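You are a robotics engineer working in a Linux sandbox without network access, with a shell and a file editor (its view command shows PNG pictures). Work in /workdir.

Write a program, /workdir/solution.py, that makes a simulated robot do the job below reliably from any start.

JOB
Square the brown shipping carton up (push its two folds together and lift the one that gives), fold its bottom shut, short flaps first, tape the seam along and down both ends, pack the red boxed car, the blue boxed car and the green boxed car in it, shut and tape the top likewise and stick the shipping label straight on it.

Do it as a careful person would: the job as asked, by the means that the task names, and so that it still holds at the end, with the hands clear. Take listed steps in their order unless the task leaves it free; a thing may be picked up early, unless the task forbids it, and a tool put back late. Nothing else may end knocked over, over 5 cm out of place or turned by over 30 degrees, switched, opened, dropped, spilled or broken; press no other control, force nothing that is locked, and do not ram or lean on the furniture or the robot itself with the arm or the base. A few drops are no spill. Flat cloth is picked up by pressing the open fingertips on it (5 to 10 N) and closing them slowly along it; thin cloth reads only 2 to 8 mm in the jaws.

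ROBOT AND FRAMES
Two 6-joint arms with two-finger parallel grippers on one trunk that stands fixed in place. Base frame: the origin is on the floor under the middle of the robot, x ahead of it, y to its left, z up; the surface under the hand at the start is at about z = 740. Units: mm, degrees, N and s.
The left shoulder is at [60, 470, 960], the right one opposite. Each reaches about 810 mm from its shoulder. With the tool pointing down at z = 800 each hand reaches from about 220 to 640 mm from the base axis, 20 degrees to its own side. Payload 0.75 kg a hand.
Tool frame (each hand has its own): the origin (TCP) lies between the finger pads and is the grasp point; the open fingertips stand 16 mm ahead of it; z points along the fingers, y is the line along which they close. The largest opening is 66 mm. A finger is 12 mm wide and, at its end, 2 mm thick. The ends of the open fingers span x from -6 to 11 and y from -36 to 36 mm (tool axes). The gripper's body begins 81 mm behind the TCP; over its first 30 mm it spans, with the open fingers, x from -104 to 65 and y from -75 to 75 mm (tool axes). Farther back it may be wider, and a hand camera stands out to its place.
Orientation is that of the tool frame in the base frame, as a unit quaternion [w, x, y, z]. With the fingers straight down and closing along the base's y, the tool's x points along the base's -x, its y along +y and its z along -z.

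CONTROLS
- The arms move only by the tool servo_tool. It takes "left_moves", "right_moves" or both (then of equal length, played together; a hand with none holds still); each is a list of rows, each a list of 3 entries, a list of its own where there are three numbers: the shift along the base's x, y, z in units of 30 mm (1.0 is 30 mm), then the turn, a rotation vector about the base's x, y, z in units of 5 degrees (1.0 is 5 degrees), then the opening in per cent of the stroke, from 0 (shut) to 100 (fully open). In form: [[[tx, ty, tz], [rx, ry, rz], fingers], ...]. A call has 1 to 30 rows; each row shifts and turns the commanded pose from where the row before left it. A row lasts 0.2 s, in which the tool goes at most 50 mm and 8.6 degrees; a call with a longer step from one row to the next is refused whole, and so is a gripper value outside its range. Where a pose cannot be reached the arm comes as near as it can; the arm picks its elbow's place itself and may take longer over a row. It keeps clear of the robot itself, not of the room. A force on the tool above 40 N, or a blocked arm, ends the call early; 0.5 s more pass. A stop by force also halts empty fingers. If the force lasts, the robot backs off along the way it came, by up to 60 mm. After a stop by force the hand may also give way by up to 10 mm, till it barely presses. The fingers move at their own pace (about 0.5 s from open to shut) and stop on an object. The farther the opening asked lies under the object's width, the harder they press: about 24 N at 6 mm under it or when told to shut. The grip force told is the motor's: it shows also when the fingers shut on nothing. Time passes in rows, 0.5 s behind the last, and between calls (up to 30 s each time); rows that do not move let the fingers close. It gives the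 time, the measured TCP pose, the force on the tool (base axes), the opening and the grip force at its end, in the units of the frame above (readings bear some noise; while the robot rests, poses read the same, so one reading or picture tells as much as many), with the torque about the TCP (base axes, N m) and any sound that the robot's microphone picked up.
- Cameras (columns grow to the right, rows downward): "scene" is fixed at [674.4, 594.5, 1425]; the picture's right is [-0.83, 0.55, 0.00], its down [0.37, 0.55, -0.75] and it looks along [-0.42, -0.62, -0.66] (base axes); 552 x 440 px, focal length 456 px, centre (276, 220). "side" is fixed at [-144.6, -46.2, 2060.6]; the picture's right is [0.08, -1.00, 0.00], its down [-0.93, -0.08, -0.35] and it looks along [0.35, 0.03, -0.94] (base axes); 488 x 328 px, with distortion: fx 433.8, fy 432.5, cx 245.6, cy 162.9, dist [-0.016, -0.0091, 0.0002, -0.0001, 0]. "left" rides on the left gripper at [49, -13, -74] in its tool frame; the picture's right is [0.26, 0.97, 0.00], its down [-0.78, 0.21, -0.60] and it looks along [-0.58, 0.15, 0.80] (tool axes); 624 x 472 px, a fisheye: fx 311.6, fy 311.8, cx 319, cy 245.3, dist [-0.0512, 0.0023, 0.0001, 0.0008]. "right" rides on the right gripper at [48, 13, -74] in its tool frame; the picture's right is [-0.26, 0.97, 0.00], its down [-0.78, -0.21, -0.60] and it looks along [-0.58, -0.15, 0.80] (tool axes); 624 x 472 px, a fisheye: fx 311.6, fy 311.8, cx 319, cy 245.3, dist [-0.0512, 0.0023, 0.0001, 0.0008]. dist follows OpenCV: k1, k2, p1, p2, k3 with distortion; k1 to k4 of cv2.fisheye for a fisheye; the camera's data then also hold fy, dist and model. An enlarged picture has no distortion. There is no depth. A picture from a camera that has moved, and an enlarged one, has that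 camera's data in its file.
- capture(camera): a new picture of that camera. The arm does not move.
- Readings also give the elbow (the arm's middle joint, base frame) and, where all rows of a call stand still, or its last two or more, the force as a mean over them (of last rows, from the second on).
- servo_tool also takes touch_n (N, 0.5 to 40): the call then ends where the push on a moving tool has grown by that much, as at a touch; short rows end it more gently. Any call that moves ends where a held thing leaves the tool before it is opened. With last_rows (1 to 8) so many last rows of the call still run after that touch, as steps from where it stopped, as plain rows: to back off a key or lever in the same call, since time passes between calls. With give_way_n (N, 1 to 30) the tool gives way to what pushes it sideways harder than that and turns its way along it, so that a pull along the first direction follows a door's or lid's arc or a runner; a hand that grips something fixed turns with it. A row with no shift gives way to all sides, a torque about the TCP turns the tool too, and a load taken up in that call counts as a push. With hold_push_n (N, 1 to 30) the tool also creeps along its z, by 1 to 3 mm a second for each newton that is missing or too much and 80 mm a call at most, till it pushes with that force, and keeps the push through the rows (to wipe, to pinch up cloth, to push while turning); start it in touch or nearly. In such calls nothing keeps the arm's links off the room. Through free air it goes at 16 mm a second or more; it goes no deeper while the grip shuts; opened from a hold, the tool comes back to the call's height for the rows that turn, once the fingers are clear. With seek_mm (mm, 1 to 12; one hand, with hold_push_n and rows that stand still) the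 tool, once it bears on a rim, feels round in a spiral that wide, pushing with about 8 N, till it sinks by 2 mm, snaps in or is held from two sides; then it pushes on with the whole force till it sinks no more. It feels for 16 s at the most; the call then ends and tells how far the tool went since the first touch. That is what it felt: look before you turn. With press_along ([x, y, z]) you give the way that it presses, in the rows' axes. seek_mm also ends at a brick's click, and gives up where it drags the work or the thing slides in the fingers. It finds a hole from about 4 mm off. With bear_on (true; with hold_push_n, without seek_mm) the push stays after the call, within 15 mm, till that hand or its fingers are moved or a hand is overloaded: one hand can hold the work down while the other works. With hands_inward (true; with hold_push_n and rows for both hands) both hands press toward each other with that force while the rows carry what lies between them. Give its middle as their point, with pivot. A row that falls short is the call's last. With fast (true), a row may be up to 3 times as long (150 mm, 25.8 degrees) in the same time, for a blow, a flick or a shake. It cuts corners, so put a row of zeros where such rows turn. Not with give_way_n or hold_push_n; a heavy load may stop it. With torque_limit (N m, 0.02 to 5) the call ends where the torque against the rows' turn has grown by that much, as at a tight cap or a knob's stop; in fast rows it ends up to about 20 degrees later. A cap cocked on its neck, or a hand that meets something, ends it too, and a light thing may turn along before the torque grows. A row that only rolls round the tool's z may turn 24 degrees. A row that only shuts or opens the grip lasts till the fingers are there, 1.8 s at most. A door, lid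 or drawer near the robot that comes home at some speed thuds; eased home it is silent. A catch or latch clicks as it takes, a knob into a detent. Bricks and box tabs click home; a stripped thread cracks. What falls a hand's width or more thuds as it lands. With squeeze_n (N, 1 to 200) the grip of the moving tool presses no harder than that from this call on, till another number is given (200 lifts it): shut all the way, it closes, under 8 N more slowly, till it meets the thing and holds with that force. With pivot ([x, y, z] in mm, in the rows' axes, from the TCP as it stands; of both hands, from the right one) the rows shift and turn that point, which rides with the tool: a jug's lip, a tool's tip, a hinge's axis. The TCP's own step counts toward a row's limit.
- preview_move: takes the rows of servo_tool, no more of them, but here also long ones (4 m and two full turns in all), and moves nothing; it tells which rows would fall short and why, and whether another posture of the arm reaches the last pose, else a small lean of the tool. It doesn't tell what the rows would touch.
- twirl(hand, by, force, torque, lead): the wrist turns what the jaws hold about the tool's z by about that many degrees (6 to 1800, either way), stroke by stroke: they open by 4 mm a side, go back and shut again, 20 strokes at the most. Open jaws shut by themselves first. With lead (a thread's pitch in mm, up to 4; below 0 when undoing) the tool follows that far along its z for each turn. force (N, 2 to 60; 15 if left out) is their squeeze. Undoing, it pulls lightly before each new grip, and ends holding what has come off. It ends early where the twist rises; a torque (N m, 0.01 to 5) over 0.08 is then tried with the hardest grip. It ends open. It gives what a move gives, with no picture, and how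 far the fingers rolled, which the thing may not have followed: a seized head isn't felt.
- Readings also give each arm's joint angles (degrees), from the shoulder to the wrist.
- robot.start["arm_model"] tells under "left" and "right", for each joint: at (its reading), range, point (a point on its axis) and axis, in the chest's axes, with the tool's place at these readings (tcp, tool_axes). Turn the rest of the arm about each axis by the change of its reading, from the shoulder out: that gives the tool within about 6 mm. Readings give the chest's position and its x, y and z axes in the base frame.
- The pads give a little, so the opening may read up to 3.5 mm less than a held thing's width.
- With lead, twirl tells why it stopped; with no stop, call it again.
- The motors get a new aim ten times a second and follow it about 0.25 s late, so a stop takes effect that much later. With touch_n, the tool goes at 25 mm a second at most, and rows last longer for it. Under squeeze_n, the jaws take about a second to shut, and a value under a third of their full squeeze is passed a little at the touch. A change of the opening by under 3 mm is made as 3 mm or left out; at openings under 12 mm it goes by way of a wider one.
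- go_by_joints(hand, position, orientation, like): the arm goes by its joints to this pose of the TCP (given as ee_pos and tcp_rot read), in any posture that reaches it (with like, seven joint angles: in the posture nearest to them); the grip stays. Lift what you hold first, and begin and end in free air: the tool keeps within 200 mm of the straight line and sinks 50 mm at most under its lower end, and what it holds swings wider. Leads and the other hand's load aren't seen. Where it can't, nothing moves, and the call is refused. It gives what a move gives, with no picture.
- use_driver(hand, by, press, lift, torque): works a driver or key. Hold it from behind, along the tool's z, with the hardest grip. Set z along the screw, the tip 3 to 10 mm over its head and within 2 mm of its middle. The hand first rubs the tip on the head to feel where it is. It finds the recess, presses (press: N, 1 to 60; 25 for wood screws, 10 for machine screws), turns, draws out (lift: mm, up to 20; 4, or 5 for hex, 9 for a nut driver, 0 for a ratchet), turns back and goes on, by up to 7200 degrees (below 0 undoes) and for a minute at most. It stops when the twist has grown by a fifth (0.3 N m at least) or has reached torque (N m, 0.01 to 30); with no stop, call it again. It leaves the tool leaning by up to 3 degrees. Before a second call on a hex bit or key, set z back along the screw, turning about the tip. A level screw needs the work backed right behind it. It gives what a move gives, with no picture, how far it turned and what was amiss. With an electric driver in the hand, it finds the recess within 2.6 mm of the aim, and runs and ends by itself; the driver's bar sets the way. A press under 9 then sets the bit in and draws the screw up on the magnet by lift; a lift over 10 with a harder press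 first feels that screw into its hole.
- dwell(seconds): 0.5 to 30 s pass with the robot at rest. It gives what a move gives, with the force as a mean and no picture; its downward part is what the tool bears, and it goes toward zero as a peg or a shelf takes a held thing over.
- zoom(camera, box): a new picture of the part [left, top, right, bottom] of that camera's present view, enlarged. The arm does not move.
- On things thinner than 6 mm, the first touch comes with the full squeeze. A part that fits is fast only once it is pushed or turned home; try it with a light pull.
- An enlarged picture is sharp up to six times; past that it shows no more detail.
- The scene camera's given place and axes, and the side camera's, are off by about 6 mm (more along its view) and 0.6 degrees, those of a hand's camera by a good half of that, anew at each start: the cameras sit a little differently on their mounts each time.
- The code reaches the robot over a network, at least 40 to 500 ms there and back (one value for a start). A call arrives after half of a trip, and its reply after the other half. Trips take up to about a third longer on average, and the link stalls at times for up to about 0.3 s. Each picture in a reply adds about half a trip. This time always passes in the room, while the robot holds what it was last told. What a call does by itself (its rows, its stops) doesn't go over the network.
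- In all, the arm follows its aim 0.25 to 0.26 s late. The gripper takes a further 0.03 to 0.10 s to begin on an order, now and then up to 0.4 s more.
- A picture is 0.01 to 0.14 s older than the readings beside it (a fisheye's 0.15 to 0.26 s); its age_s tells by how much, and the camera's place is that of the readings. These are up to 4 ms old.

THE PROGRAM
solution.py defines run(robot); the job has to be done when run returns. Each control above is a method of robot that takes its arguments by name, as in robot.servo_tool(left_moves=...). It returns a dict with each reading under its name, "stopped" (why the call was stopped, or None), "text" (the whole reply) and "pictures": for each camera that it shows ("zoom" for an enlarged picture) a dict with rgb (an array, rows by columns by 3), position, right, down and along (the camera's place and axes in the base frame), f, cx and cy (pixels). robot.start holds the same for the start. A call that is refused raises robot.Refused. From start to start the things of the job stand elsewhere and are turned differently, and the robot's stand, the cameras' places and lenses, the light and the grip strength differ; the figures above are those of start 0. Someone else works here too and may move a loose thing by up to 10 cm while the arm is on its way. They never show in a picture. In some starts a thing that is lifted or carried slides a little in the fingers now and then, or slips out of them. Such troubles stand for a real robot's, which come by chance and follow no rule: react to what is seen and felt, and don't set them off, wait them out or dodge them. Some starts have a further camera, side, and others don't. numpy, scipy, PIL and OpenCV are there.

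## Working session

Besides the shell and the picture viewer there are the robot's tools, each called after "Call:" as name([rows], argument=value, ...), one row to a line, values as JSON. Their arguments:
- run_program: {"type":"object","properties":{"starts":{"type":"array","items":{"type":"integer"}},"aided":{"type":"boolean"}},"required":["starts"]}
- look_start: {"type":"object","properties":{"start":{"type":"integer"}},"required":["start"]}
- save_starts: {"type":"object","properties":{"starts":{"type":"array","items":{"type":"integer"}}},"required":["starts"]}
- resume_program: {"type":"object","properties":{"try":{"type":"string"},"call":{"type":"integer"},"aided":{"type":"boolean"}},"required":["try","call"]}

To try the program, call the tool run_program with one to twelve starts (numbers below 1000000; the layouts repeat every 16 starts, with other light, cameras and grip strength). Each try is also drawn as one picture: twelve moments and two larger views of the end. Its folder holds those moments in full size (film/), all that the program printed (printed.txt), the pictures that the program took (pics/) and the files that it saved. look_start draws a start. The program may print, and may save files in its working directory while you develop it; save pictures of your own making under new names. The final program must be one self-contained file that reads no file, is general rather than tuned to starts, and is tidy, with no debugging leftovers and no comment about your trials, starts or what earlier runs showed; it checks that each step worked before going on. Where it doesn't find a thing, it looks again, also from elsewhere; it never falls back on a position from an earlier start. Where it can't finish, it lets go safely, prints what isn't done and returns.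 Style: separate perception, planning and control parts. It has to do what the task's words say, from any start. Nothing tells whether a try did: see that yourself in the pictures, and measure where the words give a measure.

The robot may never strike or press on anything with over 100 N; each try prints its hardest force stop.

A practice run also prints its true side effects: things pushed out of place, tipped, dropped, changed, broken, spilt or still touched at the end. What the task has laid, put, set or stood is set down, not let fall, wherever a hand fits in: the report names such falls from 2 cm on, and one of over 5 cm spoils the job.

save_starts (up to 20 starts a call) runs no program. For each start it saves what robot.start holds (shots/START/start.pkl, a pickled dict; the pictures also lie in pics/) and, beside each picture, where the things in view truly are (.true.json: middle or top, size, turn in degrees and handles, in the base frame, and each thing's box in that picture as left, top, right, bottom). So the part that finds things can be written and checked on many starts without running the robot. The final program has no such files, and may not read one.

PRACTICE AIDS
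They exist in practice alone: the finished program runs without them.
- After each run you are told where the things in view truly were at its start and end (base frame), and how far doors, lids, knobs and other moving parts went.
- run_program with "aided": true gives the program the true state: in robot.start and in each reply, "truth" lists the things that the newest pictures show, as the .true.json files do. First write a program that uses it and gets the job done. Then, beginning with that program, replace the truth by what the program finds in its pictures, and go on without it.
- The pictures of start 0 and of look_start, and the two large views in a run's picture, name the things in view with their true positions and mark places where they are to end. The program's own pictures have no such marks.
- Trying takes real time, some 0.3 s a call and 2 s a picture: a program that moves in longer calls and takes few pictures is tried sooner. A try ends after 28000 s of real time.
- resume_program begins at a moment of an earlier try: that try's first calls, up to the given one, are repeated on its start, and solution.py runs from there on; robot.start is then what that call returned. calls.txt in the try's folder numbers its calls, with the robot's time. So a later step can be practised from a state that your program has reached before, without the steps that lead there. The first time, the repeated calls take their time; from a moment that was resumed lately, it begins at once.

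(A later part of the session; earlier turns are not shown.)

```bash
cd /workdir && wc -l src/*.py && cat src/a_geom.py src/d_shape.py
```

```text
   247 src/a_geom.py
    80 src/b_cam.py
   208 src/c_perc.py
   255 src/d_shape.py
   170 src/dev.py
   158 src/f_space.py
    61 src/g_post.py
   463 src/h_plan.py
   322 src/k_ctrl.py
   227 src/m_look.py
   653 src/p_job.py
  2844 total
from collections import namedtuple
from copy import copy
from functools import partial
from itertools import product

import numpy as np
import cv2
from scipy.spatial.transform import Rotation
from scipy.optimize import least_squares, minimize
from scipy.spatial.distance import cdist
from scipy import ndimage

# ---------------------------------------------------------------- geometry

EX, EY, EZ = np.eye(3)


def vec(*values):
    return np.array(values, float)


def lattice(*axes):
    return np.array(list(product(*axes)), float)


def unit(v):
    v = np.asarray(v, float)
    return v / np.linalg.norm(v)


def turn(axis, degrees):
    return Rotation.from_rotvec(unit(axis) * np.radians(degrees)).as_matrix()


def from_rotvec(degrees):
    return Rotation.from_rotvec(np.radians(degrees)).as_matrix()


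def to_rotvec(R):
    return np.degrees(Rotation.from_matrix(R).as_rotvec())


def from_quat(q):
    return Rotation.from_quat([q[1], q[2], q[3], q[0]]).as_matrix()


def to_quat(R):
    x, y, z, w = Rotation.from_matrix(R).as_quat()
    return [float(w), float(x), float(y), float(z)]


def wrap(degrees, period=360.0):
    return (degrees + period / 2) % period - period / 2


def heading(degrees):
    a = np.radians(degrees)
    return vec(np.cos(a), np.sin(a), 0.0)


def yaw_of(v):
    return float(np.degrees(np.arctan2(v[1], v[0])))


def axes_zy(z, y):
    """Tool axes with the fingers along z, closing as nearly as possible along y."""
    z = unit(z)
    x = unit(np.cross(y, z))
    return np.column_stack([x, np.cross(z, x), z])


def axes_zx(z, x):
    """Tool axes with the fingers along z and the camera side as nearly as possible along x."""
    return axes_zy(z, np.cross(z, x))


class Pose:
    """A rigid frame: origin p (mm) and axes R."""

    def __init__(self, p=(0, 0, 0), R=None):
        self.p = np.array(p, float)
        self.R = np.eye(3) if R is None else np.array(R, float)

    def __matmul__(self, other):
        return Pose(self.p + self.R @ other.p, self.R @ other.R)

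    def inv(self):
        return Pose(-self.R.T @ self.p, self.R.T)

    def at(self, *local):
        """Base coordinates of a point, or of an array of points, given in this frame."""
        local = np.asarray(local[0] if len(local) == 1 else local, float)
        return local @ self.R.T + self.p

    def local(self, points):
        return (np.asarray(points, float) - self.p) @ self.R

    def shifted(self, *by):
        return Pose(self.p + np.asarray(by[0] if len(by) == 1 else by, float), self.R)

    def advanced(self, mm):
        return self.shifted(self.z * mm)

    def turned(self, axis, degrees, about=None):
        about = self.p if about is None else np.asarray(about, float)
        R = turn(axis, degrees)
        return Pose(about + R @ (self.p - about), R @ self.R)

    def toward(self, other, share):
        return Pose(self.p + share * (other.p - self.p),
                    from_rotvec(share * to_rotvec(other.R @ self.R.T)) @ self.R)

    def gap(self, other):
        """Distance (mm) and angle (degrees) to another pose."""
        return (float(np.linalg.norm(other.p - self.p)),
                float(np.linalg.norm(to_rotvec(other.R @ self.R.T))))

    x = property(lambda self: self.R[:, 0])
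    y = property(lambda self: self.R[:, 1])
    z = property(lambda self: self.R[:, 2])


# ---------------------------------------------------------------- arm kinematics

SIDES = ("left", "right")
SIDE = {"left": -1.0, "right": 1.0}
UPPER_ARM, UPPER_BEND, FOREARM, HAND = 305.9, 11.31, 300.0, 199.7
WRIST_BENT = 9.0
JOINT_LOW = vec(-175, -104, 2, -175, -105, -175)
JOINT_HIGH = vec(175, 70, 178, 175, 126, 175)


def shoulder(side):
    return vec(60, -470 * SIDE[side], 960)


def rot_y(degrees):
    c, s = np.cos(np.radians(degrees)), np.sin(np.radians(degrees))
    return np.array([[c, 0, s], [0, 1, 0], [-s, 0, c]])


def rot_z(degrees):
    c, s = np.cos(np.radians(degrees)), np.sin(np.radians(degrees))
    return np.array([[c, -s, 0], [s, c, 0], [0, 0, 1]])


def arm_chain(side, q):
    """Elbow, wrist and tool pose for six joint angles."""
    s = SIDE[side]
    base = rot_z(s * q[0])
    elbow = shoulder(side) + base @ rot_y(q[1] + UPPER_BEND)[:, 2] * UPPER_ARM
    fore = base @ rot_y(q[1] + q[2])
    wrist = elbow + fore[:, 2] * FOREARM
    R = fore @ rot_z(s * q[3]) @ rot_y(q[4]) @ rot_z(s * q[5])
    return elbow, wrist, Pose(wrist + R[:, 2] * HAND, R)


def arm_solutions(side, pose):
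    """Both wrist postures that give a tool pose, joint limits aside; none beyond the reach."""
    s = SIDE[side]
    w = pose.p - pose.z * HAND - shoulder(side)
    reach = np.linalg.norm(w)
    cos_bend = (reach ** 2 - UPPER_ARM ** 2 - FOREARM ** 2) / (2 * UPPER_ARM * FOREARM)
    if abs(cos_bend) >= 1:
        return []
    bend = np.arccos(cos_bend)
    lean = np.arctan2(np.hypot(w[0], w[1]), w[2]) - np.arctan2(
        FOREARM * np.sin(bend), UPPER_ARM + FOREARM * np.cos(bend))
    q0, q1, q2 = yaw_of(w), np.degrees(lean) - UPPER_BEND, np.degrees(bend) + UPPER_BEND
    M = (rot_z(q0) @ rot_y(q1 + q2)).T @ pose.R
    q4 = np.degrees(np.arccos(np.clip(M[2, 2], -1, 1)))
    q3 = np.degrees(np.arctan2(M[1, 2], M[0, 2]))
    q5 = np.degrees(np.arctan2(M[2, 1], -M[2, 0]))
    return [vec(s * q0, q1, q2, s * q3, q4, s * q5),
            vec(s * q0, q1, q2, wrap(s * q3 + 180), -q4, wrap(s * q5 + 180))]


def joint_axes(side, q):
    """Each joint's axis and a point on it; also the tool's pose."""
    elbow, wrist, tool = arm_chain(side, q)
    s, root = SIDE[side], shoulder(side)
    base = rot_z(s * q[0])
    fore = base @ rot_y(q[1] + q[2])
    axes = np.array([s * EZ, base[:, 1], base[:, 1], s * fore[:, 2], fore @ rot_z(s * q[3])[:, 1], s * tool.z])
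    return axes, np.array([root, root, elbow, wrist, wrist, wrist]), tool


def levers(side, q, point):
    """Torque on each joint (N m) for each newton along x, y and z at a point of the tool."""
    axes, pivots, tool = joint_axes(side, q)
    return np.cross(axes, tool.at(point) - pivots) / 1000


def own_weight(side, q):
    """What the arm's weight puts on each joint (N m)."""
    axes, pivots, tool = joint_axes(side, q)
    root, elbow, wrist = pivots[1:4]
    masses = [(0.8, root + 0.7 * (elbow - root), 1), (0.75, elbow + 0.6 * (wrist - elbow), 2),
              (0.75, tool.at(-8, 0, -115), 5)]
    return sum(np.cross(axes, centre - pivots)[:, 2] * -9.81 * kg * (np.arange(6) <= last)
               for kg, centre, last in masses) / 1000


def joint_margin(q):
    return float(min((q - JOINT_LOW).min(), (JOINT_HIGH - q).min()))


def nearest_joints(side, pose, joints):
    solutions = arm_solutions(side, pose)
    if not solutions:
        return None
    return min(solutions, key=lambda q: np.abs(wrap(q - joints)).sum())


def nudge(values):
    """A small rigid motion from three shifts (mm) and three turns (degrees)."""
    return Pose(values[:3], from_rotvec(values[3:6]))


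class ArmErrors:
    """How an arm truly differs from its readings: joint zeros, camera mount and foot."""

    SPREAD = vec(1.5, .5, .5, 2, 3, 2.5, 3, 3, 3, .35, .35, .35, 3, 3, 2, .25, .25)

    def __init__(self, side, values=None):
        self.side = side
        self.values = np.zeros(len(self.SPREAD)) if values is None else np.array(values)
        self.zeros = self.values[:6]
        self.mount = nudge(self.values[6:12])
        foot = Pose(shoulder(side))
        self.foot = foot @ nudge(np.append(self.values[12:], 0.0)) @ foot.inv()

    def tool(self, joints):
        """The true tool pose at these joint readings."""
        return self.foot @ arm_chain(self.side, joints + self.zeros)[2]

    def camera(self, view):
        """The true pose of the hand's camera when it took a picture."""
        return self.tool(view.joints) @ view.mount @ self.mount

    def solutions(self, pose):
        """The joint readings at which the tool truly has this pose."""
        return [wrap(q - self.zeros) for q in arm_solutions(self.side, self.foot.inv() @ pose)]

    def joints(self, pose, near):
        solutions = self.solutions(pose)
        return min(solutions, key=lambda q: np.abs(wrap(q - near)).sum()) if solutions else None


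# ---------------------------------------------------------------- perception: fitting shapes to pictures
#
# A shape is a list of parts, painted in turn; a part is a set of flat faces of one stuff.

RING = 24
Part = namedtuple("Part", "stuff rings weight", defaults=[1.0])
Fit = namedtuple("Fit", "frame values agreement")


def ring(corners):
    """Points round a face, close enough to follow the bends of a fisheye."""
    corners = np.asarray(corners, float)
    return np.linspace(corners, np.roll(corners, -1, 0), RING // len(corners), endpoint=False, axis=1).reshape(-1, 3)


def sheet(low, high, z):
    return ring([(low[0], low[1], z), (high[0], low[1], z), (high[0], high[1], z), (low[0], high[1], z)])[None]


def disc(x, y, z, radius):
    return np.array([vec(x, y, z) + radius * heading(a) for a in np.arange(RING) * 360 / RING])[None]


def prism(top, depth, sides=4):
    """A face and the walls that hang under it."""
    upper = top[0, ::RING // sides]
    return np.concatenate([top, [ring([a, b, b - depth * EZ, a - depth * EZ])
                                 for a, b in zip(upper, np.roll(upper, 1, 0))]])


def painted(view, shape, frame, border=0):
    """Which part, counted from 1, each pixel shows within a window of the picture; and that window."""
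    outlines = [view.pixels(frame.at(part.rings)) for part in shape]
    every = np.concatenate(outlines).reshape(-1, 2)
    low = np.clip(every.min(0) - 1 - border, 0, view.size - 1).astype(int)
    high = np.clip(every.max(0) + 2 + border, low + 1, view.size).astype(int)
    canvas = np.zeros((high - low)[::-1], np.uint8)
    for number, faces in enumerate(outlines, 1):
        for face in np.int32(np.clip(faces - low, -2000, 2000) * 16):
            cv2.fillPoly(canvas, [face], number, cv2.LINE_8, 4)
    return canvas, np.s_[low[1]:high[1], low[0]:high[0]]


def support(views, shape, frame):
    """The sum of the votes of all pixels that a shape covers."""
    total = 0.0
    for view in views:
        canvas, window = painted(view, shape, frame)
        total += sum(part.weight * float(ballot(view, part.stuff)[window][canvas == number].sum())
                     for number, part in enumerate(shape, 1))
    return total


def agreement(views, shape, frame):
    """How well the pictures bear out a shape's outline: 1 where all agrees, 0 where nothing does."""
    votes, count = 0.0, 150.0
    for view in views:
        canvas, window = painted(view, shape, frame, 8)
        for stuff in {part.stuff for part in shape}:
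            own = np.isin(canvas, [n for n, part in enumerate(shape, 1) if part.stuff == stuff])
            depth = ndimage.distance_transform_edt(own) - ndimage.distance_transform_edt(~own)
            band = (np.abs(depth) > 1.2) & (np.abs(depth) < 4.5) & own.any()
            cast = ballot(view, stuff)[window]
            inner, outer = cast[band & own], cast[band & ~own]
            told = min(np.abs(inner).sum(), np.abs(outer).sum())
            if told > 0:
                votes += told * (inner.sum() / np.abs(inner).sum() - outer.sum() / np.abs(outer).sum()) / 2
                count += told
    return votes / count


def mean_vote(views, stuff, points):
    """From 1 where all points show a stuff to -1 where none does; 0 where they aren't seen."""
    votes = [sample(ballot(view, stuff), pixels) * view.inside(pixels) for view in views for pixels in [view.pixels(points)]]
    return float(np.sum(votes) / (np.abs(votes).sum() + 1))


def facing_views(views, point, outward):
    return [view for view in views if unit(view.pose.p - point) @ outward > 0.3]


def fit_shape(views, model, spread):
    """The values, near zero, for which the shape and frame that model gives suit the pictures best."""
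    spread = np.asarray(spread, float)

    def cost(x):
        return 3 * x @ x - support(views, *model(x * spread))

    x = np.zeros(len(spread))
    for step in (1.0, -0.4, 0.15):
        simplex = x + step * np.eye(len(x) + 1, len(x), -1)
        x = minimize(cost, x, method="Nelder-Mead", options=dict(
            initial_simplex=simplex, xatol=abs(step) / 12, fatol=np.inf, maxfev=70 * len(x))).x
    shape, frame = model(x * spread)
    return Fit(frame, x * spread, agreement(views, shape, frame))


def slid(frame, values):
    """A frame shifted on the table and turned about its upright."""
    return Pose(frame.p + vec(values[0], values[1], 0), rot_z(values[2]) @ frame.R)


def fit_on_table(views, shape, frame, spread=(10, 10, 6)):
    return fit_shape(views, lambda values: (shape, slid(frame, values)), spread)


def fit_held(views, shape, frame, pivot, spread):
    """Fit a thing that may have shifted and turned about a point of its own; a spread of 0 rules that motion out."""
    free = np.eye(6)[np.flatnonzero(spread)]
    return fit_shape(views, lambda values: (shape, frame @ Pose(pivot) @ nudge(values @ free) @ Pose(-pivot)),
                     free @ spread)


def spot(views, shape, height, yaws, near=None, taken=()):
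    """Rough frame of a shape whose origin is at this height: on the table or near a point, but not at taken ones."""
    cell = 5.0
    xs, ys = np.arange(0, 950, cell), np.arange(-700, 700, cell)
    reach = int(max(np.hypot(*part.rings.T[:2]).max() for part in shape) / cell) + 6
    plans = []
    for part in shape:
        votes, told = np.zeros((2, len(xs), len(ys)), np.float32)
        level = Pose((0, 0, height + (part.rings[..., 2].min() + part.rings[..., 2].max()) / 2))
        for view in views:
            plan, seen = plan_view(view, ballot(view, part.stuff), level, xs, ys)
            votes += plan * seen
            told += np.abs(plan) * seen
        plans.append(votes / (told + 0.3))
    X, Y = np.meshgrid(xs, ys, indexing="ij")
    allowed = (X > 150) & (np.abs(Y) < 560) if near is None else np.hypot(X - near[0], Y - near[1]) < 160
    for point in taken:
        allowed &= np.hypot(X - point[0], Y - point[1]) > 70
    best = (-np.inf, None)
    for yaw in yaws:
        canvas, score = np.zeros((2 * reach + 1,) * 2, np.uint8), 0.0
        for number, part in enumerate(shape, 1):
            for face in part.rings @ rot_z(yaw).T:
                cv2.fillPoly(canvas, [np.int32((face[:, 1::-1] / cell + reach) * 16)], number, cv2.LINE_8, 4)
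        for number, (part, plan) in enumerate(zip(shape, plans), 1):
            alike = np.isin(canvas, [n for n, other in enumerate(shape, 1) if other.stuff == part.stuff])
            own, around = canvas == number, ndimage.binary_dilation(alike, iterations=4) & ~alike
            if own.any():
                kernel = np.float32(own / own.sum() - around / around.sum())
                score = score + cv2.filter2D(plan, -1, kernel, borderType=cv2.BORDER_CONSTANT)
        i, j = np.unravel_index(np.where(allowed, score, -np.inf).argmax(), X.shape)
        best = max(best, (score[i, j], Pose((xs[i], ys[j], height), rot_z(yaw))), key=lambda pair: pair[0])
    return best[1]


# ---------------------------------------------------------------- perception: the things' shapes

CAR = vec(122, 52, 43)
LABEL_HEIGHT = TABLE + 75
FLAT_CARTON = [Part("card", sheet((-LONG / 2, -126), (LONG / 2 + SHORT, 126), 9))]
# The gun's frame lies on the outer face of its side plate, x along the handle toward the roller and z along the roller.
GUN = [Part("tape", np.concatenate([prism(disc(34, 25, 53.5, 53), 48, 12),
                                    [ring([(82, 46, 5), (127, -42, 5), (127, -42, 53), (82, 46, 53)])]])),
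       Part("red", disc(34, 25, 53.5, 36.5)), Part("red", prism(sheet((-155, -10), (-27, 10), 44), 30))]
# The label's y points from its free end into the feeder.
LABEL = [Part("paper", sheet((-38, -57), (38, 57), 0))]
FEEDER = [Part("dark", prism(sheet((-59, -26), (59, 83), -1), 74))] + LABEL
# The leaflet's frame lies in the middle of its board's foot, y away from the robot.
LEAFLET_TOP = vec(0, 124, 265)
LEAFLET = [Part("paper", ring([(-210, 0, 0), (210, 0, 0), LEAFLET_TOP + 210 * EX, LEAFLET_TOP - 210 * EX])[None])]


def car_shape(colour, size=CAR):
    faces = prism(sheet(-size / 2, size / 2, size[2] / 2), size[2])
    return [Part(colour, faces[1:]), Part(colour, faces[:1], 2.0)]


def find_leaflet(views):
    frames = [Pose((x, y, TABLE), rot_z(yaw)) for x in range(520, 880, 45) for y in range(-240, 241, 60)
              for yaw in (-115, -90, -65)]
    return fit_on_table(views, LEAFLET, max(frames, key=lambda frame: support(views, LEAFLET, frame)), (30, 30, 12))


# ---------------------------------------------------------------- perception: the standing carton
#
# The rim is a frame in the middle of the open end, level with the long flaps' creases, x along the seam.
# Flaps are counted round from the one at +x; a flap's angle is 0 upright and 90 shut.

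RIM_ON_FLAPS, RIM_ON_BOTTOM = 179.7, 108.5
CREASES = np.array([(101.9, 0, -3.8), (0, 74.4, 0), (-101.9, 0, -3.8), (0, -74.4, 0)])
HALF_WALLS = vec(103.75, 76.25)
BODY_TO_RIM = Pose((0, 0, 53.3))
TUBE_CORNERS = lattice((-HALF_WALLS[0], HALF_WALLS[0]), (-HALF_WALLS[1], HALF_WALLS[1]), (-RIM_ON_FLAPS, 73))
Carton = namedtuple("Carton", "rim depth flaps skew", defaults=[0.0])


def sheared(points, skew):
    """Points of the square carton, as they lie when its walls are out of square by an angle."""
    return points + np.clip(points[..., 1:2], -SHORT / 2, SHORT / 2) * (heading(90 - skew) - EY)


def open_tube(rim, skew):
    """The carton with both ends open, set on the table however its rim is turned."""
    lowest = rim.at(sheared(TUBE_CORNERS, skew))[:, 2].min()
    return Carton(rim.shifted(0, 0, TABLE - lowest), RIM_ON_FLAPS, np.zeros(4), skew)


def lying_tube(flat, angle):
    """The carton lying on the wall that has the frame flat, its walls opened by an angle."""
    middle = Pose(SHORT / 2 * heading(angle)[0] * EX, turn(EX, 90))
    return open_tube(flat @ middle @ BODY_TO_RIM, 90 - angle)


def lowest_wall(tube):
    """The frame flat of a lying carton."""
    middle = tube.rim.at(sheared(vec(0, -HALF_WALLS[1], -BODY_TO_RIM.p[2]), tube.skew))
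    return Pose(middle, rot_z(yaw_of(tube.rim.x)))


def carton_shape(depth, flaps, skew):
    faces = [prism(sheet(-HALF_WALLS, HALF_WALLS, 0), depth)]
    for number, angle in enumerate(flaps):
        half = (SHORT, LONG)[number % 2] / 2 - 3
        crease = Pose(CREASES[number], rot_z(90 * number) @ rot_y(-angle))
        faces += [crease.at(ring([(x, -half, 0), (x, half, 0), (x, half, 73.5), (x, -half, 73.5)]))[None]
                  for x in (-1.9, 1.9)]
    return [Part("card", sheared(np.concatenate(faces), skew))]


def tape_patches(rim):
    """Points that tape must cover, on the seam and on the end at -x, each with the direction that they face."""
    return [(rim.at(lattice(range(-95, 96, 10), (-10, 0, 10), [2])), rim.z),
            (rim.at(lattice([-HALF_WALLS[0]], (-10, 0, 10), range(-30, -9, 4))), -rim.x)]


def fit_tube(views, expected):
    """The carton with both ends open as the pictures show it, and the agreement."""
    def tube(values):
        return open_tube(slid(expected.rim, values), min(expected.skew + values[3], 88))

    fit = fit_shape(views, lambda values: (carton_shape(*tube(values)[1:]), tube(values).rim), (20, 20, 7, 12))
    return tube(fit.values), fit.agreement


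def fit_carton(views, expected):
    """The squared carton and its flaps as the pictures show them, and the agreement."""
    depth, flaps = expected.depth, np.array(expected.flaps, float)
    rim = fit_on_table(views, carton_shape(depth, flaps, 0), expected.rim, (25, 25, 8)).frame
    for number in (1, 3, 0, 2):
        def merit(angle):
            trial = np.where(np.arange(4) == number, angle, flaps)
            return support(views, carton_shape(depth, trial, 0), rim) - 8 * abs(angle - expected.flaps[number])

        flaps[number] = max([flaps[number], -35, -18, 0, 18, 36, 54, 72, 90], key=merit)

    def model(values):
        return carton_shape(depth, flaps + vec(0, values[3], 0, values[4]), values[5]), slid(rim, values)

    fit = fit_shape(views, model, (4, 4, 2, 4, 4, 2))
    return Carton(fit.frame, depth, flaps + vec(0, fit.values[3], 0, fit.values[4]), fit.values[5]), fit.agreement
```

```bash
cd /workdir && cat src/f_space.py src/g_post.py
```

```text
# ---------------------------------------------------------------- planning: room and routes

class Box:
    """A block about the origin of a frame."""

    def __init__(self, frame, size):
        self.frame, self.half = frame, np.asarray(size, float) / 2

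    @classmethod
    def between(cls, frame, low, high):
        return cls(frame @ Pose(np.add(low, high) / 2), np.subtract(high, low))

    def balls(self, spacing=22.0):
        """Balls (x, y, z, radius) that fill the block."""
        radius = min(self.half.min(), spacing * 0.7)
        axes = [np.linspace(-h, h, int(np.ceil(2 * h / spacing)) + 1) for h in self.half - radius]
        points = self.frame.at(np.stack(np.meshgrid(*axes), -1).reshape(-1, 3))
        return np.column_stack([points, np.full(len(points), radius)])


FIXTURES = {"table": Box.between(Pose(), (150, -1500, 600), (1500, 1500, TABLE)),
            "robot": Box.between(Pose(), (-400, -700, 700), (178, 700, 848)),
            "table left": Box.between(Pose(), (150, 620, 700), (1500, 1500, TABLE + 60)),
            "table right": Box.between(Pose(), (150, -1500, 700), (1500, -560, TABLE + 60))}


def hand_balls(side, opening):
    """Balls (x, y, z, radius) that make up a hand, in its tool's frame."""
    finger = [(0, 1.2, 15.5, 1.5), (7, 1.2, 15.5, 1.5), (-1, 3, 8, 3.3), (7, 3, 8, 3.3), (-4, 6, -3, 6), (7, 6, -3, 6),
              (-7, 10, -17, 9), (7, 10, -17, 9), (-10, 15, -34, 12), (9, 15, -34, 12), (-15, 18, -56, 13),
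              (16, 18, -56, 13)]
    balls = [(x, s * (opening / 2 + y), z, r) for x, y, z, r in finger for s in (-1, 1)]
    balls += [(x, y, -86, 18) for x in (-15, 8) for y in np.linspace(-60, 60, 7)]
    balls += [(-52, 0, -110, 20), (-72, 0, -100, 24), (-84, 0, -108, 24), (28, 10 * SIDE[side], -84, 10),
              (48.5, 13 * SIDE[side], -74, 14)]
    return np.array(balls + [(0, 0, z, 35) for z in (-120, -147, -174, -198)], float)


def placed(pose, balls):
    return np.column_stack([pose.at(balls[:, :3]), balls[:, 3]])


def arm_balls(side, joints, errors, hand):
    """Balls that make up an arm with its hand, in the base frame."""
    elbow, wrist, tool = arm_chain(side, joints + errors.zeros)
    links = np.concatenate([np.linspace(wrist, elbow, 9)[1:], np.linspace(elbow, shoulder(side), 6)[1:3]])
    return np.concatenate([placed(tool, hand), np.column_stack([links, np.full(len(links), 36.0)])])


class Room:
    """What one arm has to keep clear of: blocks, and the balls of the other arm."""

    def __init__(self, side, errors, hand, boxes, balls=None):
        self.side, self.errors, self.hand, self.balls = side, errors, hand, balls
        self.boxes, self.names = boxes, list(boxes)
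        self.axes = np.array([box.frame.R for box in boxes.values()])
        self.middles = np.array([box.frame.p for box in boxes.values()])[:, None]
        self.halves = np.array([box.half for box in boxes.values()])[:, None]

    def block_gaps(self, balls):
        beyond = np.abs((balls[:, :3] - self.middles) @ self.axes) - self.halves
        outside = np.sqrt((np.maximum(beyond, 0) ** 2).sum(-1)) + np.minimum(beyond.max(-1), 0)
        return (outside - balls[:, 3]).min(1)

    def gaps(self, joints):
        """The least distance to each block and, last, to the other arm."""
        own, other = arm_balls(self.side, joints, self.errors, self.hand), np.inf
        if self.balls is not None:
            other = (cdist(own[:, :3], self.balls[:, :3]) - own[:, 3:] - self.balls[:, 3]).min()
        return np.append(self.block_gaps(own), other)

    def follow(self, poses, joints):
        """The postures along a row of tool poses; None where a joint's end or the straight wrist is met."""
        postures = []
        for pose in poses:
            following = self.errors.joints(pose, joints)
            if (following is None or joint_margin(following) < 3 or following[2] < 22 or abs(following[4]) < WRIST_BENT
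                    or np.abs(following - joints).max() > 45):
                return None
            postures.append(following)
            joints = following
        return postures

    def best_posture(self, poses, present):
        """The posture at the first of these poses from which the arm follows them best, and the room it then has."""
        poses = [a.toward(b, share) for a, b in zip(poses, poses[1:] + poses[-1:])
                 for share in np.arange(0, 1, 1 / np.ceil(max(np.divide(a.gap(b), (40, 15))) + 1e-6))]
        best = (None, -np.inf)
        for first in self.errors.solutions(poses[0]):
            postures = self.follow(poses, first)
            if postures:
                score = min(min(self.gaps(q).min(), 2 * joint_margin(q), q[2] - 20, 2 * abs(q[4]) - 10, 30)
                            for q in postures)
                score -= np.abs(first - present).sum() / 200 + 10 * (first[4] < 0)
                best = max(best, (first, score), key=lambda pair: pair[1])
        return best

    def route(self, start, goal, margin=28.0):
        """Postures that lead from start to goal, as far from all things as margin or the two ends; else None."""
        ends = [(q, self.gaps(q)) for q in (start, goal)]
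        reach = vec(9, 9, 7, 4, 4.5, 2.5)

        def free(q):
            needed = np.min([np.maximum(gaps - 1.5, -8) + 0.2 * max(0, np.linalg.norm((q - end) * reach) - 25)
                             for end, gaps in ends], axis=0)
            return q[2] > 21 and (self.gaps(q) >= np.minimum(margin, needed)).all()

        def joined(a, b):
            count = int(np.linalg.norm((b - a) * reach) / 20) + 2
            shares = np.linspace(0, 1, count)[1:]
            return all(free(a + share * (b - a)) for share in np.append(shares[count // 2::4], shares))

        return [goal] if joined(start, goal) else self.shortened(self.searched(start, goal, joined, reach), joined)

    def exits(self, joints):
        """Postures straight above and behind the tool."""
        tool = self.errors.tool(joints)
        found = [self.errors.joints(tool.shifted(way * mm), joints)
                 for mm in (60, 130) for way in (EZ, -tool.z, unit(EZ - tool.z))]
        return [q for q in found if q is not None and joint_margin(q) > 2 and q[4] * joints[4] > 0]

    def searched(self, start, goal, joined, reach):
        """Grow a tree of postures from either end till they meet."""
        trees = [[[end]] + [[end, q] for q in self.exits(end) if joined(end, q)] for end in (start, goal)]
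        for out, home in product(*trees):
            if joined(out[-1], home[-1]):
                return out + home[::-1]
        chance = np.random.default_rng(1)
        low = np.maximum(np.minimum(start, goal) - vec(35, 45, 45, 60, 50, 50), JOINT_LOW + vec(3, 3, 22, 3, 3, 3))
        high = np.minimum(np.maximum(start, goal) + vec(20, 15, 30, 60, 50, 50), JOINT_HIGH - vec(3, 3, 20, 3, 3, 3))

        def nearest(tree, q):
            return tree[int(np.linalg.norm((np.array([branch[-1] for branch in tree]) - q) * reach, axis=1).argmin())]

        for attempt in range(1500):
            grown, other = trees[attempt % 2], trees[1 - attempt % 2]
            toward = chance.uniform(low, high)
            branch = nearest(grown, toward)
            step = toward - branch[-1]
            q = branch[-1] + step * min(1, chance.uniform(40, 260) / np.linalg.norm(step * reach))
            if joined(branch[-1], q):
                grown.append(branch + [q])
                meeting = nearest(other, q)
                if joined(q, meeting[-1]):
                    return (grown[-1] + meeting[::-1])[::-1 if attempt % 2 else 1]
        return None

    @staticmethod
    def shortened(path, joined):
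        if path is None:
            return None
        at, kept = 0, []
        while at < len(path) - 1:
            at = next((k for k in range(len(path) - 1, at + 1, -1) if joined(path[at], path[k])), at + 1)
            kept.append(path[at])
        return kept


# ---------------------------------------------------------------- planning: postures

DOWN = rot_y(180)
HAND_CORNERS = np.array([(x, y, z) for x in (-104, 65) for y in (-75, 75) for z in (-81, -140)]
                        + [(0, y, 16) for y in (-36, 36)], float)


def rest_joints(side):
    """A posture out of the way, high over the arm's own side."""
    pose = Pose((300, -430 * SIDE[side], 1040), rot_z(15 * SIDE[side]) @ DOWN)
    return arm_solutions(side, pose)[0]


def looking_poses(side, target, elevation, distance, bearing, above=12.0):
    """Tool poses, rolled all round, whose camera sees a target from one direction, above the picture's middle."""
    eye = target + distance * turn(heading(bearing - 90), elevation) @ heading(bearing)
    along = unit(target - eye)
    for roll in range(0, 360, 30):
        right = unit(np.cross(heading(roll) + 0.01 * EZ, along))
        pose = Pose(eye, np.column_stack([right, np.cross(along, right), along])) @ hand_camera(side).inv()
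        yield pose.turned(pose.y, -above, about=eye)


def view_posture(room, present, target, distance, elevation, unlike, toward):
    """A posture near the present one that sees a target about as asked: not from some bearings, if may be from one."""
    found = []
    for rise, stretch in ((0, 1.0), (-12, 1.0), (15, 1.0), (0, 1.25), (-20, 1.25), (20, 1.25)):
        for direction in range(0, 360, 20):
            cost = 2 * abs(rise) + 150 * (stretch - 1) + sum(4 * max(0, 60 - abs(wrap(direction - b))) for b in unlike)
            cost += 0 if toward is None else 3 * abs(wrap(direction - toward))
            for pose in looking_poses(room.side, target, elevation + rise, distance * stretch, direction, 18.0):
                found += [(cost + np.abs(q - present) @ vec(.5, .5, .5, .5, .3, .3) + 100 * (q[4] * present[4] < 0), q)
                          for q in room.errors.solutions(pose)
                          if joint_margin(q) > 10 and abs(q[3]) < 110 and q[4] > 15 and q[2] > 40]
    return next((q for _, q in sorted(found, key=lambda pair: pair[0]) if room.gaps(q).min() > 30), None)


def survey_postures(side, carton, count):
    """Postures, as unlike as may be, from which a hand's camera sees the whole flat carton."""
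    middle = carton.at(SHORT / 2, 0, 10)
    found = []
    for bearing in range(0, 360, 30):
        for elevation, distance in ((85, 290), (62, 290), (42, 330), (65, 380)):
            for pose in looking_poses(side, middle, elevation, distance, bearing):
                corners = pose.at(HAND_CORNERS)
                if (corners[:, 2].min() < TABLE + 140 or carton.local(corners)[:, 1].max() > 170
                        or corners[:, 0].max() > max(580, middle[0] + 150)):
                    continue
                found += [q for q in arm_solutions(side, pose)
                          if joint_margin(q) > 12 and abs(q[3]) < 80 and abs(q[4]) > 15 and q[2] > 40]
    found = np.array(found)
    scaled = found * vec(2, 1.5, 1, 1, 1, 0.5)
    chosen = [int(np.abs(found[:, 3:] - vec(0, 70, 0)).sum(1).argmin())]
    while len(chosen) < count:
        chosen.append(int(np.linalg.norm(scaled[:, None] - scaled[chosen], axis=2).min(1).argmax()))
    tour = chosen[:1]
    while len(tour) < count:
        tour.append(min(set(chosen) - set(tour), key=lambda k: np.abs(found[k] - found[tour[-1]]).max()))
    return found[tour]
```

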